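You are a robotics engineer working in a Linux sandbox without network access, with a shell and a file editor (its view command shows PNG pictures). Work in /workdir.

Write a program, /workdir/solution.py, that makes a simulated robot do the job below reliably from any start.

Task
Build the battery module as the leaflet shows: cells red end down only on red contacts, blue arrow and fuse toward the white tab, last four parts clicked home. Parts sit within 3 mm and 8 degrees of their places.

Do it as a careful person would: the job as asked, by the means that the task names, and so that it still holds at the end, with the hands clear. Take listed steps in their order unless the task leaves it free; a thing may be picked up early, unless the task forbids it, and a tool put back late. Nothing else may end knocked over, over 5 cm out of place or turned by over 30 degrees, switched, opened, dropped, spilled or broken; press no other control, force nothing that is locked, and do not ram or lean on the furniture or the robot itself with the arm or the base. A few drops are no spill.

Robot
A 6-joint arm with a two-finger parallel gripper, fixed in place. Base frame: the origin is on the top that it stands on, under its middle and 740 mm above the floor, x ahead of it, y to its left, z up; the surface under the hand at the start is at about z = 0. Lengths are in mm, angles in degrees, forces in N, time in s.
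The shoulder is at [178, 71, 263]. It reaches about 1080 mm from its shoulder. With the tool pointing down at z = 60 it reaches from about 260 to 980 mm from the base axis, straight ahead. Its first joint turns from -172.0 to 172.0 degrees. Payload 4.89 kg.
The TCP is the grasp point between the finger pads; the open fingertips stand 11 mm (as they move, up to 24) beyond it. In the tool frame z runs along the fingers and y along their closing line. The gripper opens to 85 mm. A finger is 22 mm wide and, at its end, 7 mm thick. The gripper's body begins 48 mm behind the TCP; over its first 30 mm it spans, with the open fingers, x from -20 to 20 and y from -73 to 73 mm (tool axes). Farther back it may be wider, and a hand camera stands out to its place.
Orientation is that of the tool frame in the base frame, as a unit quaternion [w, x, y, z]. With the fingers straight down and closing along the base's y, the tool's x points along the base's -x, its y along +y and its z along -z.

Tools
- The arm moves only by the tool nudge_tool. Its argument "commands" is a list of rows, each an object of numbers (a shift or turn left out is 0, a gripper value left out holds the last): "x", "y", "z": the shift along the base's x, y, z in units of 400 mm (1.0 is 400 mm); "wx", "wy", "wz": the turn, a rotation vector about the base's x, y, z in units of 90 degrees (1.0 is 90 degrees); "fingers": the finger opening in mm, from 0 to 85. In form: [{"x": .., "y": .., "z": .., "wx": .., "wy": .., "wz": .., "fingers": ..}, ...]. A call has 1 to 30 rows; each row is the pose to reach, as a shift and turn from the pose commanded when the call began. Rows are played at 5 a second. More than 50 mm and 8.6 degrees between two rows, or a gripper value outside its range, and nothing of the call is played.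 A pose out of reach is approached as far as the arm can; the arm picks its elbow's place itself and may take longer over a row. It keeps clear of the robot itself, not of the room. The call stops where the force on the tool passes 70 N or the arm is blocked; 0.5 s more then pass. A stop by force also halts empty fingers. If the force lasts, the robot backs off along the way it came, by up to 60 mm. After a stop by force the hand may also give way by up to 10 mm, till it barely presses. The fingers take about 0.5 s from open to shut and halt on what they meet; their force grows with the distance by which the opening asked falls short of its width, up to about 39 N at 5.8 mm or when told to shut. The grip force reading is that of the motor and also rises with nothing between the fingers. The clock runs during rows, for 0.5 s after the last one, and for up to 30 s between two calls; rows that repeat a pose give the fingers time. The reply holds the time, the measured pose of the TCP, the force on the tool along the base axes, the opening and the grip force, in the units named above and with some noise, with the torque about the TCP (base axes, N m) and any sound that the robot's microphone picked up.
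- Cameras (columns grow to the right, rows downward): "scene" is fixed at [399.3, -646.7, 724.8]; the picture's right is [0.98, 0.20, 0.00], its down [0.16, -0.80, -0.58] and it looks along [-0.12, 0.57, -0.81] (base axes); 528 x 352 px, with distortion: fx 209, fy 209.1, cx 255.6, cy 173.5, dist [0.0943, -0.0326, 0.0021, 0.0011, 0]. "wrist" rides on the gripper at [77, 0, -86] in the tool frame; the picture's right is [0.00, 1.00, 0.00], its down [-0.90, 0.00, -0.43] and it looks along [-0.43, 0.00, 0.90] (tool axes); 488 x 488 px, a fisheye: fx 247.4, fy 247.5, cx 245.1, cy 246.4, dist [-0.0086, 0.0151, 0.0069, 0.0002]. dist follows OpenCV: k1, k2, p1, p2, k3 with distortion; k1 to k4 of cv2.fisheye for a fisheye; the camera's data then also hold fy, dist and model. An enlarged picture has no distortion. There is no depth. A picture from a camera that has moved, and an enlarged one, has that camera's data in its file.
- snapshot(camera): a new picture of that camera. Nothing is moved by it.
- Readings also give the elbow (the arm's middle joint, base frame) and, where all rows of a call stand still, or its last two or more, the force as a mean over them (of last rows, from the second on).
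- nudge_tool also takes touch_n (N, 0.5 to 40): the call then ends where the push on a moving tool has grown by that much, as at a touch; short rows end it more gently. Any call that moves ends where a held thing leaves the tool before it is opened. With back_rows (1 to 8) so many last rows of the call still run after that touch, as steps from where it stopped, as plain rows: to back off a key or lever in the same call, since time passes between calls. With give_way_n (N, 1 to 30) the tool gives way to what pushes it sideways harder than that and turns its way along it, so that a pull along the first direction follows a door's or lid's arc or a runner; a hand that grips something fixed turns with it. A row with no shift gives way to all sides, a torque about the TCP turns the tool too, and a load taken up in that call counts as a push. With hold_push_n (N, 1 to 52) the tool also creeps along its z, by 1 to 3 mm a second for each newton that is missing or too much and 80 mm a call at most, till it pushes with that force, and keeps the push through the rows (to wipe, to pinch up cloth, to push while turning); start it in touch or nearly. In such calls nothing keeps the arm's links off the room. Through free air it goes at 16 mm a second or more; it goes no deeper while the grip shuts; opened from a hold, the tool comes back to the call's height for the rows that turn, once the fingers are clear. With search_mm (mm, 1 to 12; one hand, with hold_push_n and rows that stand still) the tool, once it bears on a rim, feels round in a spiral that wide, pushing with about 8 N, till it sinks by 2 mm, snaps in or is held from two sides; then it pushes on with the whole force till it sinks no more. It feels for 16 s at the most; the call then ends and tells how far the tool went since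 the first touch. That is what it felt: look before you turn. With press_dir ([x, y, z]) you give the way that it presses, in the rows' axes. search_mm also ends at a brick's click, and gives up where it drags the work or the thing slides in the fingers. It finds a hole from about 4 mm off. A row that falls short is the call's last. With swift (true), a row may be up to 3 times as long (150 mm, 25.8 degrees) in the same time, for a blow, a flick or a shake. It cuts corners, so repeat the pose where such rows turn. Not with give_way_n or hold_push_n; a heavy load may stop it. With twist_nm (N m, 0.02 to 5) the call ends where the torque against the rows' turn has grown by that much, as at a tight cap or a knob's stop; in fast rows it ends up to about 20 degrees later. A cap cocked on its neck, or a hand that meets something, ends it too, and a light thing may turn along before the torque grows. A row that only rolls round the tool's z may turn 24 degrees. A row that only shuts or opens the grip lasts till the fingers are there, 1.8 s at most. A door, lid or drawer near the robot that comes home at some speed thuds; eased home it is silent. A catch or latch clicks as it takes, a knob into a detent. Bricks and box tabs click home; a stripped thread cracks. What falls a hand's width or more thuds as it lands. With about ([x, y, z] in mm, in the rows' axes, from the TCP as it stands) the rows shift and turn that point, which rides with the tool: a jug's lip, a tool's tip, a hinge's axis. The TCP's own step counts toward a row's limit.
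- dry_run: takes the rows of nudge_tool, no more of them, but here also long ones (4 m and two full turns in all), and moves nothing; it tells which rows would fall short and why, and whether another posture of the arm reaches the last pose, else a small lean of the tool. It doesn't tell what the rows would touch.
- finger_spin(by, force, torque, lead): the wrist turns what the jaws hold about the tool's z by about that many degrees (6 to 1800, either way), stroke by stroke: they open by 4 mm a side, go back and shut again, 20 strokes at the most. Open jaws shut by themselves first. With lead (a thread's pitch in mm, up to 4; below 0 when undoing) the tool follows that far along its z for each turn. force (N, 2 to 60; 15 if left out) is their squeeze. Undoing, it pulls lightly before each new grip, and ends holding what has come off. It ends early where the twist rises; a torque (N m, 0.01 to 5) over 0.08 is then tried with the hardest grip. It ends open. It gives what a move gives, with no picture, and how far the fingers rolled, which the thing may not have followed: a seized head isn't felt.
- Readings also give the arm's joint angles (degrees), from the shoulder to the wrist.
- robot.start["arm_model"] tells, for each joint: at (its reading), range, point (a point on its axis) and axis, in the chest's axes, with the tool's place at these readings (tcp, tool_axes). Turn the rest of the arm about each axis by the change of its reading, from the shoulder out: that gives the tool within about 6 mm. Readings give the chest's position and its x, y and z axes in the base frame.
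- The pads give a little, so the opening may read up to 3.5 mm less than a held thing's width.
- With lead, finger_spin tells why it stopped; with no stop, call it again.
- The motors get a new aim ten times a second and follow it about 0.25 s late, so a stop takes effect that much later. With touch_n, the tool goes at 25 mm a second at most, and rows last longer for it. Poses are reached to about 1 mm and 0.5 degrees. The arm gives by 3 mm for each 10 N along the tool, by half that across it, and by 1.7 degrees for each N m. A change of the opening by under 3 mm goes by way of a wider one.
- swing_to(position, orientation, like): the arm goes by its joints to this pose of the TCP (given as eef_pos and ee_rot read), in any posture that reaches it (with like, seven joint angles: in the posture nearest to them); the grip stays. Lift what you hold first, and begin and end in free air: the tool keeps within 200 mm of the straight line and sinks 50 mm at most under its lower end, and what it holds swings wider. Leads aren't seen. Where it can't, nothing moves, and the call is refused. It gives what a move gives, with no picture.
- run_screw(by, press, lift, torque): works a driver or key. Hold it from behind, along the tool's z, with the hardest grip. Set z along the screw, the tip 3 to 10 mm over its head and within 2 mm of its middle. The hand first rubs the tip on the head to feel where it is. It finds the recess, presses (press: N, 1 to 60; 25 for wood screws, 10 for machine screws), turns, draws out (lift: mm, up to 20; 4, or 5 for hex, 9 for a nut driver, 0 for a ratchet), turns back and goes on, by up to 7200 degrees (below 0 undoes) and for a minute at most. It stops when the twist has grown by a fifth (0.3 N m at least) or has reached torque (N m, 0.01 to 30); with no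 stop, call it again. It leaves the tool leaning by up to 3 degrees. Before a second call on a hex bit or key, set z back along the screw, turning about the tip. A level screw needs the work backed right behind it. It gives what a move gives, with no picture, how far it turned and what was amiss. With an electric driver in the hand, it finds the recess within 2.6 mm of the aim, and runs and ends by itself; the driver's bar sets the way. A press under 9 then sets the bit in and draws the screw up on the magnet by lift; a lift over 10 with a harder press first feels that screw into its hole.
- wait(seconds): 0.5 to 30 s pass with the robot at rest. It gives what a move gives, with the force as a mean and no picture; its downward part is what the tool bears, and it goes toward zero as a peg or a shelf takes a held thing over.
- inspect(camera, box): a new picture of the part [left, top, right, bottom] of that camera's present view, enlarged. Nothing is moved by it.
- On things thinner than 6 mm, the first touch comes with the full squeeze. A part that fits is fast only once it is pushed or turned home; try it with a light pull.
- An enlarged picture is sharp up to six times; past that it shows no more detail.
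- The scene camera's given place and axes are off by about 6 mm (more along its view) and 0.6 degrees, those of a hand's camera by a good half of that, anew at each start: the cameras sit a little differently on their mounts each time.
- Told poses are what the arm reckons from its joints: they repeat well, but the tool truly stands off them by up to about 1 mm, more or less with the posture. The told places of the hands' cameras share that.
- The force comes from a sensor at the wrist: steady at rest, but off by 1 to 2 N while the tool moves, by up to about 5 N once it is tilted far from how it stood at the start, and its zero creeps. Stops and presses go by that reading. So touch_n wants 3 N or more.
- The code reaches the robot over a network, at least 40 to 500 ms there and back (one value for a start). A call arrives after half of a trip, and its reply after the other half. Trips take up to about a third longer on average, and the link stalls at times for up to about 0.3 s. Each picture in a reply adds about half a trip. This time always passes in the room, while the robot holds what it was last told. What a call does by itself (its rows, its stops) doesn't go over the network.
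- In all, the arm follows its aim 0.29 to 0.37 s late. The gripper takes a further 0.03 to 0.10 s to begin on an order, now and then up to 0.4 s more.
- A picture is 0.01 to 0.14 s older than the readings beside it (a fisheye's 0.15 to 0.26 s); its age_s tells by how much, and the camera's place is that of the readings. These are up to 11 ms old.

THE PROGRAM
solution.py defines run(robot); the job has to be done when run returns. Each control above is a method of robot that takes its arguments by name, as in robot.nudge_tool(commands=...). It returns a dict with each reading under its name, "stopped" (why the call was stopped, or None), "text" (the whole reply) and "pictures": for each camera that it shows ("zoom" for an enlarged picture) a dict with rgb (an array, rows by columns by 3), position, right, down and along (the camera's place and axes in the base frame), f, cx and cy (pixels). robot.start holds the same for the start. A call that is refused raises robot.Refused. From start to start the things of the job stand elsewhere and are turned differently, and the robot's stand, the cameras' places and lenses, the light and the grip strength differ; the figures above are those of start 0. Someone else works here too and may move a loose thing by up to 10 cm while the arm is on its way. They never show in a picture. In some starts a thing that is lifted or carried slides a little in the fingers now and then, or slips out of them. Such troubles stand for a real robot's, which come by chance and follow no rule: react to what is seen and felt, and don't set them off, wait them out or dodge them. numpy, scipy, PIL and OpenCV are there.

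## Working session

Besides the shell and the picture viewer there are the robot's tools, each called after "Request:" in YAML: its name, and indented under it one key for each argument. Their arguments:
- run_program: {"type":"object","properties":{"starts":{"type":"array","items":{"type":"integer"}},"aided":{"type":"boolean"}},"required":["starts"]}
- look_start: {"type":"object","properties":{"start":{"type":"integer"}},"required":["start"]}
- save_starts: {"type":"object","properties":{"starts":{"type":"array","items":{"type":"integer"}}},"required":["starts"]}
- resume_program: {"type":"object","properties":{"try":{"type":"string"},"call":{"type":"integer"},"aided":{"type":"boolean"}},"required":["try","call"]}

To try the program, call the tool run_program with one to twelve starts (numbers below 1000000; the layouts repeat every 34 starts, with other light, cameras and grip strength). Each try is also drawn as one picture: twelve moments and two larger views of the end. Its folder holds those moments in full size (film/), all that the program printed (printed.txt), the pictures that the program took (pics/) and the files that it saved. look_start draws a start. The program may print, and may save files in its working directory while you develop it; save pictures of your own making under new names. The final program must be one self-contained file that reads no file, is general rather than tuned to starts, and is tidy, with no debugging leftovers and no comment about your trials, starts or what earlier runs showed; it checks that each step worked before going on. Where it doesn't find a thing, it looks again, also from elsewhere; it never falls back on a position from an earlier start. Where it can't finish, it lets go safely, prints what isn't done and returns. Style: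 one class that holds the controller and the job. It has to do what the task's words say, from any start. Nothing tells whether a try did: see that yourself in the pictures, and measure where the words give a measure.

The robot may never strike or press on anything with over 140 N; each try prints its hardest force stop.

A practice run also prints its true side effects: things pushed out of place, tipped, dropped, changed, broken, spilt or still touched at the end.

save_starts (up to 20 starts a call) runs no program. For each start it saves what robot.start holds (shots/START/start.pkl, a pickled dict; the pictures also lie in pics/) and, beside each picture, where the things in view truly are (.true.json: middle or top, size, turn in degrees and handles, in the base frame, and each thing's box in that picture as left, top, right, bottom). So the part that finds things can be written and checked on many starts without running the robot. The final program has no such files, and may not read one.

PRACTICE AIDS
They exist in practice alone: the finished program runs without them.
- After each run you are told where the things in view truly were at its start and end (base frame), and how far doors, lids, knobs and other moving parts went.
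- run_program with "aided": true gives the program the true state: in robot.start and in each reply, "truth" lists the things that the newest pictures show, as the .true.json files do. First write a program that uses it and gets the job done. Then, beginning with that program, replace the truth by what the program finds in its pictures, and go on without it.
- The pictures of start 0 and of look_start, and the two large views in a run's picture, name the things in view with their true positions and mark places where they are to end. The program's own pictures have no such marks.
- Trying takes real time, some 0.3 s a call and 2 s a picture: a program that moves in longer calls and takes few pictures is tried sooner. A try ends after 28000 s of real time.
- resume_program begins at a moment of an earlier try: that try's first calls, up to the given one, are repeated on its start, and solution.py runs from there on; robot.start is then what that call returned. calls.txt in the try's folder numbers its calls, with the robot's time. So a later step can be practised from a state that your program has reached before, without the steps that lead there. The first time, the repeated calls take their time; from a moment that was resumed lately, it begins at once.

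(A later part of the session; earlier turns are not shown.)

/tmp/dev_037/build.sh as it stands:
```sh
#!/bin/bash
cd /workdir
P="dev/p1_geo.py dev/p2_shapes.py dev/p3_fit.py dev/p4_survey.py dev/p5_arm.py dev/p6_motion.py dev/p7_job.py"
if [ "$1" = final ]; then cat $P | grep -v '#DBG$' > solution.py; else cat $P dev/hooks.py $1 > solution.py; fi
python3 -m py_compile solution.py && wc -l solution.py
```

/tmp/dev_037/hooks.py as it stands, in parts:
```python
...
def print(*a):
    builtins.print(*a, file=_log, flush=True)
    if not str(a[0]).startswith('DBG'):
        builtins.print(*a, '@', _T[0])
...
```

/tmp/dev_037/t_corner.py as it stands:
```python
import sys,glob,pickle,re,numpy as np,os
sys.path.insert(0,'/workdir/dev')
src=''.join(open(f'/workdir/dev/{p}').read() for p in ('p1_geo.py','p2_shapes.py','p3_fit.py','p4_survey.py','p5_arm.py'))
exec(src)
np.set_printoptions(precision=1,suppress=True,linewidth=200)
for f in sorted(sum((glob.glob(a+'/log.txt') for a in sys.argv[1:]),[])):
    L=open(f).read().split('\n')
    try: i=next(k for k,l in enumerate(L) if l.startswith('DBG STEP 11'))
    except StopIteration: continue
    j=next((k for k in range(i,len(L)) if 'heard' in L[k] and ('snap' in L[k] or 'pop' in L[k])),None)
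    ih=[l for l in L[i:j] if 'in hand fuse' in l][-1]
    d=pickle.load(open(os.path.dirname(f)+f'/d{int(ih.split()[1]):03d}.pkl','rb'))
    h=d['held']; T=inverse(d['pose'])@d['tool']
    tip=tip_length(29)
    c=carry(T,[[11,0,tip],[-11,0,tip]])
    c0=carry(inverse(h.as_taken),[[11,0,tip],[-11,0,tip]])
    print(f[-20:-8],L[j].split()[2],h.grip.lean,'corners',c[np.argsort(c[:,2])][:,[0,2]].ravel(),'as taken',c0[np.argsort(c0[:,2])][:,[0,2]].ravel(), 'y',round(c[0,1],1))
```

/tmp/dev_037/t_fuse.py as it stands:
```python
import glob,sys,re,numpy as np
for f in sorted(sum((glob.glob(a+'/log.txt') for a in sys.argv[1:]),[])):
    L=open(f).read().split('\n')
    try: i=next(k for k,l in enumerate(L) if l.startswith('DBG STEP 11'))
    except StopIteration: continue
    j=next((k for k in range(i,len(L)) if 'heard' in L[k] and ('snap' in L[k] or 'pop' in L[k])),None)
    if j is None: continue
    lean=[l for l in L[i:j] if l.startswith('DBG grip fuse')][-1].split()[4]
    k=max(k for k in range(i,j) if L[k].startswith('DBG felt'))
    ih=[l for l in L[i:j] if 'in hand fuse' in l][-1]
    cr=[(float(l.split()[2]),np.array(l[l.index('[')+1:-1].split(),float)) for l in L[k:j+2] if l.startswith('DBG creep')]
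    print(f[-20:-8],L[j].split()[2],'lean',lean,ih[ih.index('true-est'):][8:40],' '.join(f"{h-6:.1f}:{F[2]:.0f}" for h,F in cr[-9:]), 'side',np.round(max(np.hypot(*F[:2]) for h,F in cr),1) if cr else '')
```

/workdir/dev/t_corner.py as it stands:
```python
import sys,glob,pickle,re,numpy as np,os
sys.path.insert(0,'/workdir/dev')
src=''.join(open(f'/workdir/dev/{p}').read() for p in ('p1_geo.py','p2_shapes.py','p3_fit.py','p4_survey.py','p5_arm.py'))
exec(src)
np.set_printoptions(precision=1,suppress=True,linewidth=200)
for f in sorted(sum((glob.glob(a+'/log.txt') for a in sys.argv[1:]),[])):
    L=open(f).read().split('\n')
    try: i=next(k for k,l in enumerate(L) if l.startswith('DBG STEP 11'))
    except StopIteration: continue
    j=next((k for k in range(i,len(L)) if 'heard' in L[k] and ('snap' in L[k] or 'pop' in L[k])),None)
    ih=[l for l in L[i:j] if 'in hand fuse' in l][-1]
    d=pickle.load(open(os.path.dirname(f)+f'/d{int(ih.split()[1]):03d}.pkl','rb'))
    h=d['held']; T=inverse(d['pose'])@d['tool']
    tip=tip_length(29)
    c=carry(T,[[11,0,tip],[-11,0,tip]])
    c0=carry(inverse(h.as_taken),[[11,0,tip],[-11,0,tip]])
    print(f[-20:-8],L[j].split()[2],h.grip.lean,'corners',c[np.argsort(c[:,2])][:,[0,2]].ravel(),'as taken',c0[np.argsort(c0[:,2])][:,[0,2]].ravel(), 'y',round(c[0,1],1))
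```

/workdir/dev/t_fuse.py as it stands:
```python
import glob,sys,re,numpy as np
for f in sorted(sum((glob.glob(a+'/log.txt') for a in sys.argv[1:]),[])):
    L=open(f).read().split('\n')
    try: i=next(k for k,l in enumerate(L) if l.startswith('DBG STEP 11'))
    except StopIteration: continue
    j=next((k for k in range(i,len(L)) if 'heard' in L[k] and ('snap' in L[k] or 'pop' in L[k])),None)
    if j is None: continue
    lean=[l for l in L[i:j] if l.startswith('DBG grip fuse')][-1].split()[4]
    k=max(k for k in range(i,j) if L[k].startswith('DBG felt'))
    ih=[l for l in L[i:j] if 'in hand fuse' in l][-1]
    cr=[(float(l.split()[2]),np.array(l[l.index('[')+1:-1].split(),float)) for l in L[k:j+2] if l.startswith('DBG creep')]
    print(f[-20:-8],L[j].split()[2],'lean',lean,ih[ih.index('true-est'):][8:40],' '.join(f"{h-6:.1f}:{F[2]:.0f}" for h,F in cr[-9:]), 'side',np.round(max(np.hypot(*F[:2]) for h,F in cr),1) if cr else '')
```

Request:
run_program:
  starts: [276,246,247,248,249,250,251,252,253,254,255,256]
  aided: true

```text
start 276: the program ran to its end; ended at 701 s after 510 calls; force stops 0; side effects: none; picture: runs/037_start276/film.png
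truly, at the start (base frame, mm): green battery cell middle [804.0, -234.0, 39.0], turned 8.0 degrees; green battery cell middle [736.0, -284.0, 39.0], turned 153.0 degrees; green battery cell middle [685.0, -293.0, 39.0], turned 176.0 degrees; green battery cell middle [607.0, -368.0, 33.0], turned 82.0 degrees; green battery cell middle [752.0, -225.0, 39.0], turned -138.0 degrees; green battery cell middle [700.0, -234.0, 39.0], turned -115.0 degrees; green battery cell middle [551.0, -130.0, 33.0], turned -127.0 degrees; bus plate middle [309.0, -182.0, 27.0], turned -49.0 degrees; spacer sleeve middle [465.0, -161.0, 13.0], turned 67.0 degrees; guard board middle [366.0, -399.0, 17.0], turned 97.0 degrees; retainer cap middle [248.0, -409.0, 9.0], turned 128.0 degrees; orange fuse middle [406.0, -208.0, 5.0], turned 97.0 degrees; module case middle [721.0, -436.0, 68.0], turned -13.0 degrees; module lid middle [481.0, -457.0, 7.0], turned 115.0 degrees; contact base middle [500.0, -307.0, 22.0], turned 180.0 degrees; board rest middle [350.0, -360.0, 5.0], turned 180.0 degrees
truly, at the end (base frame, mm): module case middle [500.0, -310.0, 92.0], turned -25.0 degrees; module lid middle [500.0, -310.0, 161.0], turned 180.0 degrees; contact base middle [500.0, -306.0, 22.0], turned -180.0 degrees; board rest middle [350.0, -360.0, 5.0], turned -180.0 degrees; cell rack middle [705.0, -261.0, 9.0], turned -170.0 degrees; fuse block middle [245.0, -295.0, 9.0], turned 180.0 degrees; module leaflet middle [488.0, -654.0, 133.0], turned -175.0 degrees
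The module is built. @ 696.8

start 246: the program ran to its end; ended at 1206 s after 655 calls; force stops 0; side effects: none; picture: runs/037_start246/film.png
truly, at the start (base frame, mm): green battery cell middle [383.0, -192.0, 33.0], turned 16.0 degrees; green battery cell middle [384.0, -343.0, 33.0], turned 19.0 degrees; green battery cell middle [269.0, -383.0, 39.0], turned -101.0 degrees; green battery cell middle [397.0, -676.0, 33.0], turned 81.0 degrees; green battery cell middle [219.0, -277.0, 39.0], turned -175.0 degrees; green battery cell middle [212.0, -360.0, 39.0], turned -32.0 degrees; green battery cell middle [214.0, -412.0, 39.0], turned -9.0 degrees; bus plate middle [69.0, -682.0, 27.0], turned 2.0 degrees; spacer sleeve middle [246.0, -782.0, 13.0], turned -148.0 degrees; guard board middle [205.0, -927.0, 10.0], turned -36.0 degrees; retainer cap middle [133.0, -610.0, 9.0], turned 104.0 degrees; orange fuse middle [430.0, -731.0, 5.0], turned 32.0 degrees; module case middle [418.0, -458.0, 68.0], turned -4.0 degrees; module lid middle [435.0, -850.0, 7.0], turned -112.0 degrees; contact base middle [306.0, -600.0, 22.0], turned -90.0 degrees; cell rack middle [240.0, -358.0, 9.0], turned -87.0 degrees
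truly, at the end (base frame, mm): module case middle [310.0, -601.0, 92.0], turned -19.0 degrees; module lid middle [310.0, -601.0, 161.0], turned -90.0 degrees; contact base middle [307.0, -601.0, 22.0], turned -90.0 degrees; board rest middle [360.0, -750.0, 5.0], turned -90.0 degrees; fuse block middle [295.0, -855.0, 9.0], turned -90.0 degrees; cell rack middle [240.0, -358.0, 9.0], turned -87.0 degrees; module leaflet middle [655.0, -557.0, 133.0], turned -98.0 degrees
Trouble: the sleeve is not where it was seen. @ 601.6
Trouble: the cap has left the fingers. @ 757.8
Trouble: the lid has left the fingers. @ 1059.3
Trouble: the lid has left the fingers. @ 1105.8
The module is built. @ 1200.9

start 247: the program ran to its end; ended at 855 s after 532 calls; force stops 0; side effects: none; picture: runs/037_start247/film.png
truly, at the start (base frame, mm): green battery cell middle [857.0, -283.0, 33.0], turned -94.0 degrees; green battery cell middle [713.0, -249.0, 39.0], turned 144.0 degrees; green battery cell middle [661.0, -250.0, 39.0], turned 167.0 degrees; green battery cell middle [550.0, -262.0, 17.0], turned 84.0 degrees; green battery cell middle [799.0, -133.0, 13.0], turned 166.0 degrees; green battery cell middle [686.0, -193.0, 39.0], turned -124.0 degrees; green battery cell middle [531.0, -59.0, 33.0], turned 29.0 degrees; bus plate middle [447.0, -111.0, 27.0], turned -77.0 degrees; spacer sleeve middle [227.0, -82.0, 13.0], turned -34.0 degrees; guard board middle [427.0, -409.0, 10.0], turned -54.0 degrees; retainer cap middle [228.0, -148.0, 9.0], turned 120.0 degrees; orange fuse middle [312.0, -151.0, 5.0], turned 0.0 degrees; module case middle [692.0, -422.0, 68.0], turned -114.0 degrees; module lid middle [128.0, -353.0, 7.0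], turned 74.0 degrees; cell rack middle [686.0, -221.0, 9.0], turned -179.0 degrees; contact base middle [450.0, -256.0, 22.0], turned 180.0 degrees
truly, at the end (base frame, mm): module case middle [450.0, -260.0, 92.0], turned -116.0 degrees; module lid middle [450.0, -260.0, 161.0], turned 179.0 degrees; contact base middle [450.0, -257.0, 22.0], turned -180.0 degrees; board rest middle [300.0, -310.0, 5.0], turned 180.0 degrees; cell rack middle [687.0, -221.0, 9.0], turned -179.0 degrees; fuse block middle [195.0, -245.0, 9.0], turned 180.0 degrees; module leaflet middle [393.0, -597.0, 133.0], turned 179.0 degrees
The module is built. @ 850.3

start 248: the program ran to its end; ended at 907 s after 510 calls; force stops 0; side effects: none; picture: runs/037_start248/film.png
truly, at the start (base frame, mm): green battery cell middle [908.0, -218.0, 33.0], turned -102.0 degrees; green battery cell middle [787.0, -275.0, 39.0], turned 154.0 degrees; green battery cell middle [736.0, -284.0, 39.0], turned 177.0 degrees; green battery cell middle [654.0, -453.0, 33.0], turned 30.0 degrees; green battery cell middle [802.0, -215.0, 39.0], turned -137.0 degrees; green battery cell middle [751.0, -225.0, 39.0], turned -114.0 degrees; green battery cell middle [700.0, -234.0, 39.0], turned -91.0 degrees; bus plate middle [341.0, -145.0, 27.0], turned 159.0 degrees; spacer sleeve middle [410.0, -463.0, 13.0], turned 46.0 degrees; guard board middle [418.0, -349.0, 19.0], turned -109.0 degrees; retainer cap middle [517.0, -85.0, 9.0], turned 10.0 degrees; orange fuse middle [332.0, -422.0, 5.0], turned 137.0 degrees; module case middle [767.0, -420.0, 68.0], turned -115.0 degrees; module lid middle [152.0, -410.0, 7.0], turned -30.0 degrees; fuse block middle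 [295.0, -295.0, 9.0], turned 180.0 degrees; board rest middle [400.0, -360.0, 5.0], turned 180.0 degrees
truly, at the end (base frame, mm): module case middle [550.0, -310.0, 92.0], turned -82.0 degrees; module lid middle [550.0, -310.0, 161.0], turned 0.0 degrees; contact base middle [550.0, -307.0, 22.0], turned -180.0 degrees; board rest middle [400.0, -360.0, 5.0], turned -180.0 degrees; cell rack middle [756.0, -252.0, 9.0], turned -169.0 degrees; fuse block middle [295.0, -295.0, 9.0], turned 180.0 degrees; module leaflet middle [513.0, -643.0, 133.0], turned 175.0 degrees
The module is built. @ 901.9

start 249: the program ran to its end; ended at 766 s after 508 calls; force stops 0; side effects: none; picture: runs/037_start249/film.png
truly, at the start (base frame, mm): green battery cell middle [851.0, -292.0, 33.0], turned -119.0 degrees; green battery cell middle [826.0, -203.0, 39.0], turned 143.0 degrees; green battery cell middle [774.0, -203.0, 39.0], turned 166.0 degrees; green battery cell middle [533.0, -332.0, 33.0], turned -74.0 degrees; green battery cell middle [813.0, -19.0, 33.0], turned 121.0 degrees; green battery cell middle [800.0, -147.0, 39.0], turned -125.0 degrees; green battery cell middle [706.0, -278.0, 33.0], turned -106.0 degrees; bus plate middle [417.0, -92.0, 27.0], turned -37.0 degrees; spacer sleeve middle [406.0, -394.0, 13.0], turned -69.0 degrees; guard board middle [608.0, -29.0, 10.0], turned -152.0 degrees; retainer cap middle [482.0, -403.0, 9.0], turned 93.0 degrees; orange fuse middle [315.0, -131.0, 5.0], turned 102.0 degrees; module case middle [749.0, -377.0, 68.0], turned 86.0 degrees; module lid middle [180.0, -168.0, 7.0], turned -8.0 degrees; module leaflet middle [595.0, -548.0, 133.0], turned -177.0 degrees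; board rest middle [400.0, -260.0, 5.0], turned 180.0 degrees
truly, at the end (base frame, mm): module case middle [550.0, -210.0, 92.0], turned 87.0 degrees; module lid middle [550.0, -210.0, 162.0], turned 0.0 degrees; contact base middle [550.0, -207.0, 22.0], turned 180.0 degrees; board rest middle [400.0, -260.0, 5.0], turned 180.0 degrees; cell rack middle [800.0, -175.0, 9.0], turned 180.0 degrees; fuse block middle [295.0, -195.0, 9.0], turned 180.0 degrees; module leaflet middle [595.0, -548.0, 133.0], turned -177.0 degrees
The module is built. @ 761.4

start 250: the program ran to its end; ended at 705 s after 505 calls; force stops 0; side effects: none; picture: runs/037_start250/film.png
truly, at the start (base frame, mm): green battery cell middle [740.0, -397.0, 33.0], turned 18.0 degrees; green battery cell middle [689.0, -260.0, 39.0], turned 118.0 degrees; green battery cell middle [642.0, -238.0, 39.0], turned 141.0 degrees; green battery cell middle [419.0, -444.0, 33.0], turned -169.0 degrees; green battery cell middle [875.0, -314.0, 33.0], turned -50.0 degrees; green battery cell middle [689.0, -198.0, 39.0], turned -150.0 degrees; green battery cell middle [496.0, -179.0, 33.0], turned 164.0 degrees; bus plate middle [357.0, -171.0, 27.0], turned -169.0 degrees; spacer sleeve middle [317.0, -275.0, 13.0], turned -76.0 degrees; guard board middle [305.0, -463.0, 10.0], turned -94.0 degrees; retainer cap middle [231.0, -493.0, 9.0], turned 115.0 degrees; orange fuse middle [68.0, -365.0, 5.0], turned -105.0 degrees; module case middle [611.0, -445.0, 68.0], turned 45.0 degrees; module lid middle [173.0, -411.0, 7.0], turned 177.0 degrees; cell rack middle [677.0, -224.0, 9.0], turned 155.0 degrees; contact base middle [450.0, -306.0, 22.0], turned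 180.0 degrees
truly, at the end (base frame, mm): module case middle [450.0, -310.0, 92.0], turned 50.0 degrees; module lid middle [450.0, -311.0, 162.0], turned 180.0 degrees; contact base middle [450.0, -307.0, 22.0], turned 180.0 degrees; board rest middle [300.0, -360.0, 5.0], turned 180.0 degrees; cell rack middle [677.0, -224.0, 9.0], turned 155.0 degrees; module leaflet middle [413.0, -638.0, 133.0], turned 180.0 degrees; fuse block middle [195.0, -295.0, 9.0], turned 180.0 degrees
The module is built. @ 701.1

start 251: the program ran to its end; ended at 718 s after 510 calls; force stops 0; side effects: none; picture: runs/037_start251/film.png
truly, at the start (base frame, mm): green battery cell middle [915.0, -280.0, 33.0], turned -93.0 degrees; green battery cell middle [812.0, -200.0, 39.0], turned 139.0 degrees; green battery cell middle [644.0, -260.0, 33.0], turned -167.0 degrees; green battery cell middle [532.0, -320.0, 33.0], turned 74.0 degrees; green battery cell middle [841.0, -146.0, 39.0], turned -152.0 degrees; green battery cell middle [789.0, -143.0, 39.0], turned -129.0 degrees; green battery cell middle [631.0, 2.0, 33.0], turned 171.0 degrees; bus plate middle [356.0, -93.0, 27.0], turned 178.0 degrees; spacer sleeve middle [560.0, -16.0, 13.0], turned 48.0 degrees; guard board middle [409.0, -357.0, 10.0], turned 2.0 degrees; retainer cap middle [303.0, -386.0, 9.0], turned -66.0 degrees; orange fuse middle [239.0, -271.0, 5.0], turned 94.0 degrees; module case middle [783.0, -355.0, 68.0], turned -91.0 degrees; module lid middle [121.0, -384.0, 7.0], turned -53.0 degrees; contact base middle [500.0, -207.0, 22.0], turned 180.0 degrees; board rest middle [350.0, -260.0, 5.0], turned 180.0 degrees
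truly, at the end (base frame, mm): module case middle [500.0, -211.0, 92.0], turned -92.0 degrees; module lid middle [500.0, -211.0, 161.0], turned 0.0 degrees; contact base middle [500.0, -207.0, 22.0], turned -180.0 degrees; board rest middle [350.0, -260.0, 5.0], turned 180.0 degrees; module leaflet middle [535.0, -530.0, 133.0], turned -178.0 degrees; fuse block middle [245.0, -195.0, 9.0], turned 180.0 degrees; cell rack middle [788.0, -171.0, 9.0], turned 176.0 degrees
The module is built. @ 714.4

start 252: the program ran to its end; ended at 956 s after 542 calls; force stops 0; side effects: none; picture: runs/037_start252/film.png
truly, at the start (base frame, mm): green battery cell middle [798.0, -241.0, 33.0], turned 157.0 degrees; green battery cell middle [676.0, -303.0, 39.0], turned 143.0 degrees; green battery cell middle [644.0, -382.0, 33.0], turned -24.0 degrees; green battery cell middle [523.0, -323.0, 33.0], turned 153.0 degrees; green battery cell middle [702.0, -247.0, 39.0], turned -148.0 degrees; green battery cell middle [554.0, -99.0, 33.0], turned -22.0 degrees; green battery cell middle [493.0, -139.0, 33.0], turned 95.0 degrees; bus plate middle [351.0, -137.0, 27.0], turned 28.0 degrees; spacer sleeve middle [234.0, -246.0, 13.0], turned 37.0 degrees; guard board middle [248.0, -359.0, 16.0], turned 34.0 degrees; retainer cap middle [48.0, -517.0, 9.0], turned -51.0 degrees; orange fuse middle [55.0, -241.0, 5.0], turned 158.0 degrees; module case middle [541.0, -413.0, 68.0], turned -158.0 degrees; module lid middle [48.0, -392.0, 7.0], turned -168.0 degrees; contact base middle [400.0, -306.0, 22.0], turned 180.0 degrees; cell rack middle [650.0, -275.0, 9.0], turned 180.0 degrees
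truly, at the end (base frame, mm): module case middle [401.0, -310.0, 92.0], turned -169.0 degrees; module lid middle [401.0, -309.0, 162.0], turned 180.0 degrees; contact base middle [401.0, -306.0, 22.0], turned 180.0 degrees; board rest middle [206.0, -375.0, 5.0], turned 177.0 degrees; module leaflet middle [486.0, -606.0, 133.0], turned 173.0 degrees; cell rack middle [650.0, -275.0, 9.0], turned 180.0 degrees; fuse block middle [145.0, -295.0, 9.0], turned 180.0 degrees
The module is built. @ 950.3

start 253: the program ran to its end; ended at 873 s after 593 calls; force stops 0; side effects: none; picture: runs/037_start253/film.png
truly, at the start (base frame, mm): green battery cell middle [846.0, -451.0, 33.0], turned -177.0 degrees; green battery cell middle [758.0, -359.0, 33.0], turned -77.0 degrees; green battery cell middle [637.0, -368.0, 33.0], turned -15.0 degrees; green battery cell middle [571.0, -474.0, 33.0], turned 10.0 degrees; green battery cell middle [829.0, -185.0, 39.0], turned -128.0 degrees; green battery cell middle [780.0, -202.0, 39.0], turned -105.0 degrees; green battery cell middle [694.0, -206.0, 39.0], turned 24.0 degrees; bus plate middle [509.0, -149.0, 27.0], turned -149.0 degrees; spacer sleeve middle [350.0, -278.0, 13.0], turned -135.0 degrees; guard board middle [374.0, -96.0, 10.0], turned 0.0 degrees; retainer cap middle [390.0, -472.0, 9.0], turned -30.0 degrees; orange fuse middle [73.0, -382.0, 5.0], turned -84.0 degrees; module case middle [738.0, -527.0, 68.0], turned 65.0 degrees; module lid middle [203.0, -391.0, 7.0], turned 113.0 degrees; fuse block middle [245.0, -295.0, 9.0], turned 180.0 degrees; board rest middle [350.0, -360.0, 5.0], turned 180.0 degrees
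truly, at the end (base frame, mm): module case middle [500.0, -310.0, 92.0], turned 68.0 degrees; module lid middle [500.0, -310.0, 161.0], turned -180.0 degrees; contact base middle [500.0, -306.0, 22.0], turned -180.0 degrees; board rest middle [350.0, -360.0, 5.0], turned 180.0 degrees; fuse block middle [245.0, -295.0, 9.0], turned 180.0 degrees; module leaflet middle [427.0, -647.0, 133.0], turned 172.0 degrees; cell rack middle [789.0, -228.0, 9.0], turned -160.0 degrees
Trouble: the cell has left the fingers. @ 392.4
Trouble: the cell does not sit in its place. @ 416.5
The module is built. @ 869.1

start 254: the program ran to its end; ended at 938 s after 622 calls; force stops 0; side effects: none; picture: runs/037_start254/film.png
truly, at the start (base frame, mm): green battery cell middle [184.0, -360.0, 33.0], turned -28.0 degrees; green battery cell middle [364.0, -284.0, 39.0], turned -33.0 degrees; green battery cell middle [416.0, -280.0, 39.0], turned -10.0 degrees; green battery cell middle [632.0, -153.0, 33.0], turned -87.0 degrees; green battery cell middle [342.0, -342.0, 39.0], turned 36.0 degrees; green battery cell middle [429.0, -509.0, 33.0], turned -164.0 degrees; green battery cell middle [407.0, -412.0, 33.0], turned -114.0 degrees; bus plate middle [762.0, -385.0, 27.0], turned 42.0 degrees; spacer sleeve middle [871.0, -119.0, 13.0], turned -89.0 degrees; guard board middle [973.0, -286.0, 10.0], turned -93.0 degrees; retainer cap middle [859.0, -381.0, 9.0], turned 51.0 degrees; orange fuse middle [835.0, -255.0, 7.0], turned -156.0 degrees; module case middle [425.0, -149.0, 68.0], turned 85.0 degrees; module lid middle [769.0, -141.0, 7.0], turned -179.0 degrees; contact base middle [600.0, -294.0, 22.0], turned 0.0 degrees; cell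 rack middle [392.0, -310.0, 9.0], turned 4.0 degrees
truly, at the end (base frame, mm): module case middle [601.0, -290.0, 92.0], turned 86.0 degrees; module lid middle [601.0, -290.0, 162.0], turned -180.0 degrees; contact base middle [601.0, -294.0, 22.0], turned 0.0 degrees; board rest middle [750.0, -240.0, 5.0], turned 0.0 degrees; cell rack middle [392.0, -310.0, 9.0], turned 4.0 degrees; fuse block middle [872.0, -254.0, 9.0], turned -13.0 degrees; module leaflet middle [725.0, 41.0, 133.0], turned 6.0 degrees
Trouble: the cell has left the fingers. @ 393.9
Trouble: the cell does not sit in its place. @ 424.3
Trouble: the lid has left the fingers. @ 880.5
The module is built. @ 933.2

start 255: the program ran to its end; ended at 849 s after 536 calls; force stops 0; side effects: none; picture: runs/037_start255/film.png
truly, at the start (base frame, mm): green battery cell middle [969.0, -346.0, 33.0], turned 103.0 degrees; green battery cell middle [843.0, -228.0, 39.0], turned 147.0 degrees; green battery cell middle [791.0, -232.0, 39.0], turned 170.0 degrees; green battery cell middle [555.0, -394.0, 33.0], turned -143.0 degrees; green battery cell middle [866.0, -171.0, 39.0], turned -144.0 degrees; green battery cell middle [814.0, -174.0, 39.0], turned -121.0 degrees; green battery cell middle [740.0, -75.0, 33.0], turned 82.0 degrees; bus plate middle [578.0, -92.0, 27.0], turned -29.0 degrees; spacer sleeve middle [589.0, -457.0, 13.0], turned -90.0 degrees; guard board middle [354.0, -55.0, 10.0], turned 110.0 degrees; retainer cap middle [479.0, -125.0, 9.0], turned 165.0 degrees; orange fuse middle [368.0, -145.0, 5.0], turned -123.0 degrees; module case middle [757.0, -382.0, 68.0], turned 155.0 degrees; module lid middle [182.0, -315.0, 7.0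], turned 129.0 degrees
truly, at the end (base frame, mm): module case middle [550.0, -259.0, 92.0], turned -163.0 degrees; module lid middle [550.0, -259.0, 162.0], turned 180.0 degrees; contact base middle [550.0, -256.0, 22.0], turned 179.0 degrees; board rest middle [400.0, -310.0, 5.0], turned 180.0 degrees; fuse block middle [295.0, -245.0, 9.0], turned 180.0 degrees; cell rack middle [815.0, -202.0, 9.0], turned -176.0 degrees; module leaflet middle [559.0, -614.0, 133.0], turned 176.0 degrees
The module is built. @ 844.0

start 256: the program ran to its end; ended at 1032 s after 617 calls; force stops 0; side effects: none; picture: runs/037_start256/film.png
truly, at the start (base frame, mm): green battery cell middle [852.0, -413.0, 33.0], turned -130.0 degrees; green battery cell middle [733.0, -300.0, 39.0], turned 145.0 degrees; green battery cell middle [681.0, -302.0, 39.0], turned 168.0 degrees; green battery cell middle [410.0, -470.0, 33.0], turned 166.0 degrees; green battery cell middle [719.0, -120.0, 33.0], turned 124.0 degrees; green battery cell middle [695.0, -178.0, 13.0], turned 178.0 degrees; green battery cell middle [605.0, -144.0, 33.0], turned 1.0 degrees; bus plate middle [283.0, -233.0, 27.0], turned -169.0 degrees; spacer sleeve middle [53.0, -294.0, 13.0], turned -69.0 degrees; guard board middle [450.0, -117.0, 10.0], turned -3.0 degrees; retainer cap middle [75.0, -456.0, 9.0], turned 148.0 degrees; orange fuse middle [347.0, -414.0, 5.0], turned 180.0 degrees; module case middle [691.0, -413.0, 68.0], turned 170.0 degrees; module lid middle [155.0, -484.0, 7.0], turned -3.0 degrees; cell rack middle [706.0, -273.0, 9.0], turned -178.0 degrees; contact base middle [450.0, -306.0, 22.0], turned 180.0 degrees
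truly, at the end (base frame, mm): module case middle [450.0, -310.0, 92.0], turned 152.0 degrees; module lid middle [450.0, -310.0, 161.0], turned 0.0 degrees; contact base middle [450.0, -307.0, 22.0], turned -180.0 degrees; board rest middle [300.0, -360.0, 5.0], turned 180.0 degrees; fuse block middle [195.0, -295.0, 9.0], turned 180.0 degrees; cell rack middle [706.0, -273.0, 9.0], turned -178.0 degrees; module leaflet middle [450.0, -649.0, 133.0], turned -170.0 degrees
Trouble: the cell has left the fingers. @ 469.9
Trouble: the board has left the fingers. @ 701.7
The module is built. @ 1027.2
```

```bash
cd /workdir; python3 dev/t_tol2.py 'runs/037_start*'; python3 dev/t_fuse.py 'runs/037_start*'; python3 dev/t_corner.py 'runs/037_start*'; grep -h "DBG grip fuse" runs/037_start*/log.txt | sort | uniq -c; dev/build.sh final; cp solution.py /tmp/final_v1.py; rm -rf /tmp/dev_037; cp -r dev /tmp/dev_037
```

```text
246 plate [-0.5  1. ] 0 sleeve [-2.5  1. ] board [-1.5  1. ] 0 cap [-0.5  1. ] fuse [-1.5  2. ] 0 cells [0.2 1. ]
247 plate [-0.5  0. ] -1 sleeve [-1.5  0. ] board [ 0.5 -1. ] -2 cap [-0.5  0. ] fuse [ 0.5 -1. ] -1 cells [-0.1 -0.3]
248 plate [ 0.5 -0. ] 1 sleeve [-0.5  0. ] board [-0.5  0. ] 1 cap [ 0.5 -0. ] fuse [-0.5  1. ] 1 cells [0.2 0.1]
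249 plate [ 0.2 -1. ] 0 sleeve [ 1.2 -1. ] board [0.2 0. ] 1 cap [ 0.2 -1. ] fuse [0.2 0. ] 0 cells [ 0.  -0.4]
250 plate [-0.5  1. ] -1 sleeve [-0.5  1. ] board [-0.5  1. ] -1 cap [-0.5  1. ] fuse [-0.5  1. ] -1 cells [-0.1  0.6]
251 plate [ 0.8 -0. ] 0 sleeve [-0.2  0. ] board [0.8 1. ] 0 cap [ 0.8 -0. ] fuse [0.8 1. ] 0 cells [ 0.3 -0.3]
252 plate [0.5 0. ] 0 sleeve [0.5 0. ] board [-0.5  1. ] 0 cap [0.5 0. ] fuse [-0.5  0. ] 1 cells [-0.2  0.6]
253 plate [ 0.5 -1. ] 0 sleeve [ 0.5 -1. ] board [-0.5 -1. ] 0 cap [ 0.5 -1. ] fuse [-0.5 -1. ] 0 cells [-0.2 -0.4]
254 plate [-1.2 -0. ] 0 sleeve [-1.2 -0. ] board [-1.2  1. ] 0 cap [-1.2 -0. ] fuse [-1.2  1. ] 0 cells [-0.  -0.3]
255 plate [0.1 1. ] 1 sleeve [1.1 1. ] board [-0.8 -0. ] 1 cap [0.1 1. ] fuse [-0.9  1.4] 0 cells [0.2 0.4]
256 plate [ 0.2 -0. ] 1 sleeve [ 0.2 -0. ] board [-0.8  0. ] 1 cap [ 0.2 -0. ] fuse [-0.8 -0. ] 1 cells [-0.1  0. ]
276 plate [-0.5  0. ] 1 sleeve [ 0.5 -0. ] board [-1.5  0. ] 1 cap [-0.5  0. ] fuse [-1.5 -0. ] 2 cells [-0.4  0.3]
bus plate [-0.   0.1] [0.6 0.6] max 1.2
spacer sleeve [-0.2  0.1] [1.1 0.6] max 2.7
guard board [-0.5  0.2] [0.7 0.7] max 1.8
retainer cap [-0.   0.1] [0.6 0.6] max 1.2
orange fuse [-0.5  0.5] [0.7 0.9] max 2.5
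037_start246 snap lean -30  [ 1.   1.7 -0.1] tilt 1 yaw -90 5.6:3 5.3:3 5.1:4 4.3:5 3.9:6 3.4:8 2.9:9 1.7:6 0.4:6 side 1.6
037_start247 snap lean 30  [ 0.6 -0.3 -1.4] tilt 0 yaw 0.0 7.4:3 6.7:4 6.3:5 6.0:6 5.1:7 4.5:8 3.2:6 2.6:6 1.4:6 side 1.3
037_start248 snap lean 30  [ 1.  -0.5  0.8] tilt 0 yaw -17 5.6:3 5.3:3 4.4:5 3.9:6 3.6:7 3.5:7 2.2:6 1.1:6 0.5:6 side 0.8
037_start249 snap lean 30  [0.  0.9 0.9] tilt 1 yaw 180.0 5.9:2 5.3:2 4.5:4 3.9:5 3.6:6 3.4:6 2.8:8 1.2:6 0.0:5 side 1.3
037_start250 snap lean 30  [ 1.1  0.1 -1.2] tilt 0 yaw -2. 7.3:6 6.9:6 5.9:7 4.6:6 4.6:6 3.4:6 3.2:6 side 1.1
037_start251 snap lean 30  [1.2 0.9 0.4] tilt 1 yaw -179.0 5.9:3 5.5:4 4.7:5 4.2:6 3.9:6 2.8:6 2.3:6 1.5:6 0.2:6 side 0.6
037_start252 snap lean 30  [-0.8  0.6 -1.6] tilt 0 yaw -17 7.3:5 6.3:6 5.9:7 4.1:7 3.4:7 2.7:6 side 0.7
037_start253 snap lean -30  [-0.4 -1.2  0.4] tilt 0 yaw 0.0 4.7:4 4.2:6 4.2:6 3.5:7 3.0:8 2.7:8 0.7:6 0.7:6 -0.2:6 side 1.0
037_start254 snap lean -30  [-1.7  2.8  1.3] tilt 0 yaw 180 4.7:3 3.6:5 3.6:5 3.0:6 2.5:7 2.3:7 1.4:9 0.1:6 -1.0:6 side 1.5
037_start255 snap lean 30  [ 1.6 -0.6  0. ] tilt 0 yaw 179 6.7:3 5.9:4 5.4:6 5.4:6 4.5:7 3.1:6 3.1:6 2.0:6 1.7:6 side 1.2
037_start256 snap lean 30  [-0.5 -1.1  1.1] tilt 1 yaw -17 5.3:3 4.3:4 3.8:5 3.8:5 3.1:6 2.4:8 0.9:6 0.4:6 -0.5:6 side 0.8
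037_start276 snap lean 30  [-0.5 -1.4  0.7] tilt 1 yaw -17 5.2:4 5.0:4 4.4:5 3.9:6 3.3:7 1.9:6 1.4:6 0.7:6 -0.7:6 side 0.9
037_start246 snap -30 corners [-8.4 13.8  2.7 32.8] as taken [-8.  11.3  3.  30.3] y -1.1
037_start247 snap 30 corners [-7.8 12.   3.6 30.8] as taken [-7.5 11.9  3.5 30.9] y -0.2
037_start248 snap 30 corners [-8.2 11.4  2.8 30.5] as taken [-8.  11.5  3.1 30.6] y -0.7
037_start249 snap 30 corners [-6.5 13.8  4.4 32.9] as taken [-7.4 11.7  3.6 30.7] y 0.3
037_start250 snap 30 corners [-7.9 11.3  3.4 30.2] as taken [-7.5 11.4  3.4 30.5] y 0.9
037_start251 snap 30 corners [-8.1 10.9  2.8 30. ] as taken [-8.5 12.3  2.6 31.4] y -1.8
037_start252 snap 30 corners [-7.6 12.   3.7 30.9] as taken [-7.6 11.9  3.4 30.9] y 1.5
037_start253 snap -30 corners [-6.5 11.3  4.5 30.4] as taken [-6.9 11.8  4.1 30.9] y -1.0
037_start254 snap -30 corners [-7.2 11.7  3.9 30.8] as taken [-7.7 11.3  3.3 30.4] y 1.2
037_start255 snap 30 corners [-8.4 14.   2.6 33.1] as taken [-7.8 11.7  3.2 30.8] y -1.2
037_start256 snap 30 corners [-8.6 13.2  2.2 32.4] as taken [-8.  11.   3.  30.1] y 0.4
037_start276 snap 30 corners [-9.1 13.9  1.7 33. ] as taken [-8.3 11.8  2.7 30.9] y 0.6
      1 DBG grip fuse lean -30 room 0.7 suits True open 43
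      1 DBG grip fuse lean -30 room 1.67 suits True open 43
      1 DBG grip fuse lean -30 room 3.0 suits True open 43
      1 DBG grip fuse lean -45 room 1.23 suits False open 56
      1 DBG grip fuse lean 0 room 1.65 suits False open 43
      2 DBG grip fuse lean 0 room 3.0 suits False open 43
      1 DBG grip fuse lean 15 room 1.04 suits False open 43
      1 DBG grip fuse lean 15 room 1.24 suits False open 43
      1 DBG grip fuse lean 30 room 1.22 suits True open 43
      1 DBG grip fuse lean 30 room 1.54 suits True open 43
      7 DBG grip fuse lean 30 room 3.0 suits True open 43
1831 solution.py
```

```bash
cd /workdir && cat > dev/t_sleeve.py <<'EOF'
import glob,sys,re,ast,numpy as np
np.set_printoptions(precision=1,suppress=True,linewidth=200)
vec=lambda l:[np.array(m.split(),float) for m in re.findall(r'\[([-\d. ]+)\]',l)]
A=[]
for f in sorted(sum((glob.glob(a+'/log.txt') for a in sys.argv[1:]),[])):
    L=open(f).read().split('\n')
    cal=[l for l in L if l.startswith('DBG cal')][-1]; base=vec(cal)[0]; yaw=float(cal.split(']')[1].split()[0])
    k=max(k for k,l in enumerate(L) if 'built sleeve' in l)
    s=vec(L[k])[0]; p=base+vec(L[k+1])[1]
    a=np.radians(yaw); R=np.array([[np.cos(a),np.sin(a)],[-np.sin(a),np.cos(a)]])
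    T=[ast.literal_eval(l[l.index('['):]) for l in L if l.startswith('DBG TRUTH')]
    tr=[]
    for t in T[1:]:
        r={x[0]:np.array(x[1][:2]) for x in t}
        if 'spacer sleeve' in r and 'bus plate' in r: tr.append(R@(r['spacer sleeve']-r['bus plate']))
    ih=[l for l in L[:k] if 'in hand sleeve' in l][-1]
    felt=[l for l in L[:k] if 'felt' in l][-1]
    print(f[-20:-8],'meas',R@(s-p)[:2],'sup',L[k].split()[5],'true',*tr,'| in hand',ih.split()[6],R@vec(ih)[-1][:2],felt[9:])
    A.append([*R@(s-p)[:2],*np.mean(tr,0)] if tr else [np.nan]*4)
A=np.array(A);print(np.nanmean(A,0),np.nanstd(A,0))
EOF
python3 dev/t_sleeve.py 'runs/03[2347]_start*'
```

```text
032_start212 meas [-0.5  0.6] sup 0.84 true | in hand 0.69 [ 1.  -0.5] [ 0.8 -0.6 -0.3] [ 0.5 -0.1  0.5] True
032_start213 meas [ 1.1 -0.1] sup 0.82 true | in hand 0.61 [-1.2 -0.3] [-0.2  0.3 -2.8] [0.1 0.  0.2] False
032_start214 meas [-0.6  0.5] sup 0.75 true | in hand 0.65 [ 1.2 -0.7] [ 0.  -0.4 -0.5] [0.4 0.9 5.5] False
032_start215 meas [ 0.6 -0.4] sup 0.70 true | in hand 0.60 [-0.2  0.7] [ 0.8 -0.1  0.6] [ 0.  -0.5  2.3] True
032_start216 meas [0.1 0.5] sup 0.74 true | in hand 0.61 [-0.6  0.6] [-0.2  0.  -0.3] [0.3 0.  1.9] True
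032_start217 meas [ 0.2 -0.2] sup 0.81 true | in hand 0.70 [-0.5  1.5] [ 0.7 -0.4 -0.1] [ 0.3 -0.1  0.6] True
032_start218 meas [ 0.2 -0.2] sup 0.69 true | in hand 0.56 [-0.6 -1. ] [ 0.1 -0.1 -0.4] [-0.4  1.4  5.2] False
032_start219 meas [-0.6 -0.2] sup 0.81 true | in hand 0.62 [1.3 0.6] [0.3 0.1 0.7] [0.5 0.5 1.2] True
032_start220 meas [1.2 0.1] sup 0.86 true | in hand 0.62 [-0.6  0.1] [ 0.3 -0.8 -0.3] [-0.2 -0.7  1. ] True
032_start221 meas [ 1.2 -0.2] sup 0.66 true | in hand 0.61 [-0.4 -1.5] [ 1.  -0.  -0.1] [-0.6 -1.1  0.7] True
032_start222 meas [ 0.  -0.3] sup 0.84 true | in hand 0.66 [-0.   0.8] [0.3 0.6 0.5] [-1.1  0.1  1.8] True
032_start223 meas [0.4 0.2] sup 0.77 true | in hand 0.55 [-1.5 -0.3] [ 0.2 -0.7  0.5] [-0.4  0.4  1.2] True
033_start224 meas [-0.6  0.3] sup 0.83 true [1. 0.] [1. 1.] [-0.  1.] | in hand 0.71 [0.9 0.4] [ 0.1  0.1 -0.7] [ 0.6 -0.1  4.5] False
033_start225 meas [0.3 0.1] sup 0.77 true [0. 0.] [ 0. -1.] [ 0. -1.] | in hand 0.63 [-0.6 -0.3] [ 0.  -0.3  0.4] [0.  0.4 0.6] True
033_start226 meas [-0.4 -0.1] sup 0.63 true [-1.4  0. ] [-0.7 -0.7] [-1.4  0. ] | in hand 0.58 [-0.3  0.6] [ 0.2 -0.6 -1. ] [-0.2 -0.6  4.5] False
033_start227 meas [-0.6  0.3] sup 0.80 true [-1.  0.] [-1.  0.] [-1.  0.] | in hand 0.72 [ 0.8 -0.2] [-0.2 -0.2 -0.5] [-0.1  0.2  5.4] False
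033_start228 meas [-0.5 -0. ] sup 0.79 true [0. 0.] [0. 0.] [0. 0.] | in hand 0.66 [0.7 0.2] [ 0.1 -0.2 -0.3] [-1.8  0.6  4.9] False
033_start229 meas [-0.3  0.4] sup 0.75 true [0. 0.] [-0.  1.] [-0.  1.] | in hand 0.64 [1.  0.8] [ 0.1  0.2 -0.3] [0.5 0.2 1.5] True
033_start230 meas [ 0.2 -0.8] sup 0.77 true [-0. -1.] [0. 0.] [0. 0.] | in hand 0.66 [0.1 1.7] [ 0.8  0.7 -0. ] [-0.5 -0.4  1.2] True
033_start231 meas [-0.2  0.7] sup 0.81 true [0. 1.] [0. 1.] [ 1. -0.] | in hand 0.71 [1.4 0.1] [-0.2 -0.2 -0.7] [-0.7  1.4  5.1] False
033_start232 meas [0.1 0.4] sup 0.80 true [0. 0.] [0. 0.] [0. 0.] | in hand 0.68 [-0.2 -0.2] [ 0.1 -0.  -0.7] [-0.1  0.5  4.8] False
033_start233 meas [-0.2  0.4] sup 0.77 true [-1.  0.] [-1.  0.] [-1.  0.] | in hand 0.60 [ 0.3 -0.1] [-0.1 -0.  -0.5] [0.5 0.  1.4] True
033_start234 meas [ 0.7 -0.6] sup 0.71 true [ 1. -1.] [ 1. -1.] [ 1. -1.] | in hand 0.52 [ 0.1 -2.4] [-0.   0.2 -0.3] [-0.9 -0.3  4.8] False
033_start235 meas [1.3 0.1] sup 0.83 true [0. 0.] [ 1. -0.] [ 1. -0.] | in hand 0.75 [0.3 0.1] [-0.3  0.3 -0.7] [-0.3  0.6  5.3] False
034_start236 meas [0.5 0.1] sup 0.82 true [1. 0.] [1. 0.] [1. 0.] | in hand 0.76 [0.3 1.3] [-0.1 -0.1 -0.3] [-0.9  0.8  5.3] False
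034_start237 meas [-0.8 -0.3] sup 0.82 true [-1. -0.] [-1. -0.] [-1. -0.] | in hand 0.58 [ 2.  -0.3] [0.3 0.1 0.2] [0.3 0.9 0.1] True
034_start238 meas [0.4 0.2] sup 0.75 true [0. 0.] [1. 0.] [0. 0.] | in hand 0.65 [-0.6  0.5] [-0.3  0.1 -0.8] [-0.6 -0.9  0.3] True
034_start239 meas [-0.9  0.1] sup 0.80 true [-1.4 -0. ] [-1.4 -0. ] [-1.4 -0. ] | in hand 0.74 [-0.1 -0.1] [ 0.3 -0.5 -1.1] [-0.2  1.   5.2] False
034_start240 meas [1.1 0. ] sup 0.81 true [1. 0.] [1. 0.] [0. 0.] | in hand 0.75 [-0.7  0.4] [-0.2  0.2 -0.1] [0.  0.3 1.2] True
034_start241 meas [-1.  -0.3] sup 0.72 true [0. 1.] [-1.  0.] [-1.  0.] | in hand 0.54 [ 0.7 -0.8] [ 0.6 -0.   0.3] [-0.3  0.4  1.3] True
034_start242 meas [-0.1 -0.4] sup 0.77 true | in hand 0.51 [-1.4 -0.5] [ 0.4 -0.3 -0.4] [ 0.  -0.2  0.8] True
034_start243 meas [-0.6  0.3] sup 0.77 true [0. 0.] [0. 0.] [0. 0.] | in hand 0.62 [0.1 1.1] [ 0.1  0.  -0.7] [-0.6  0.4  5.6] False
034_start244 meas [ 0.6 -0.1] sup 0.84 true [0. 0.] [0. 0.] [0. 0.] | in hand 0.54 [-1.1  0.9] [ 0.2 -0.5 -0.3] [-0.5  0.5  5.4] False
034_start245 meas [0.1 0.6] sup 0.81 true [-0.  1.] [1. 0.] [1. 0.] | in hand 0.68 [0.6 1.9] [-0.3  0.1 -0.7] [ 0.2 -0.6  1.2] True
034_start261 meas [-0.6 -0.6] sup 0.62 true [0. 0.] [0. 0.] [0. 0.] | in hand 0.60 [ 1.2 -1. ] [ 0.6 -0.1 -0.1] [-0.9  0.   0.8] True
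034_start267 meas [-0.1  0. ] sup 0.78 true [-1.  1.] [0. 0.] [0. 0.] | in hand 0.61 [-0.2  0.6] [-0.1 -0.5  0.5] [-0.3 -0.1  1.8] True
037_start246 meas [-0.6 -0.3] sup 0.78 true [-1. -0.] [-2. -0.] [-2. -0.] | in hand 0.54 [ 1.  -2.2] [ 0.2 -0.1  0.2] [0.3 0.  0.7] True
037_start247 meas [-0.9  0.2] sup 0.80 true [-1. -0.] [-1. -0.] [-1. -0.] | in hand 0.73 [ 1.7 -0.6] [-0.2 -0.5  0.4] [-0.3 -0.1  0.5] True
037_start248 meas [-0.5  0.6] sup 0.73 true [0. 0.] [0. 0.] [-1.  0.] | in hand 0.60 [0.7 0.3] [-0.1 -0.5 -0.8] [-0.8  0.7  5.1] False
037_start249 meas [ 0.7 -0.6] sup 0.78 true [0. 0.] [1. 0.] [1. 0.] | in hand 0.61 [ 0.5 -0.3] [ 0.4  0.2 -0.7] [-1.4  1.5  4.6] False
037_start250 meas [-0.6  0.2] sup 0.77 true [-1. -0.] [0. 0.] [0. 0.] | in hand 0.63 [ 0.9 -0.7] [-0.4 -0.3 -0.4] [ 0.5 -0.1  1.6] True
037_start251 meas [-1.2  0.1] sup 0.83 true [-1.  0.] [-1.  0.] [-1.  0.] | in hand 0.71 [ 1.4 -1. ] [ 0.4 -0.5  0.4] [-0.4  0.3  1.2] True
037_start252 meas [ 0.4 -0.6] sup 0.75 true [0. 0.] [0. 0.] [0. 0.] | in hand 0.63 [-0.3  0. ] [ 0.4 -0.2  0.3] [-0.6  0.5  1.3] True
037_start253 meas [ 0.5 -0.1] sup 0.80 true [0. 0.] [0. 0.] [0. 0.] | in hand 0.60 [-0.7  0.4] [ 0.4 -0.3  0.6] [-0.7  1.1  0.8] True
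037_start254 meas [0.9 0. ] sup 0.81 true [0. 0.] [0. 0.] [0. 0.] | in hand 0.63 [-0.3 -0.7] [ 0.  -0.3 -0.6] [-0.1  0.5  4.3] False
037_start255 meas [ 0.5 -0.5] sup 0.75 true [1. 0.] [1. 0.] [1. 0.] | in hand 0.54 [-1.2 -0.8] [ 0.5 -0.9  0.8] [0.3 0.  1.1] True
037_start256 meas [0.5 0.1] sup 0.74 true [0. 0.] [0. 0.] [0. 0.] | in hand 0.62 [-0.4  0.5] [0.3 0.  0.5] [-0.2 -0.4  1.3] True
037_start276 meas [ 0.7 -0.1] sup 0.81 true [ 1. -0.] [ 1. -0.] [ 1. -0.] | in hand 0.61 [-0.9  0.2] [-0.1 -0.1  0.3] [-0.1 -0.1  1.2] True
[-0.   0.  -0.1  0. ] [0.6 0.4 0.7 0.3]
```

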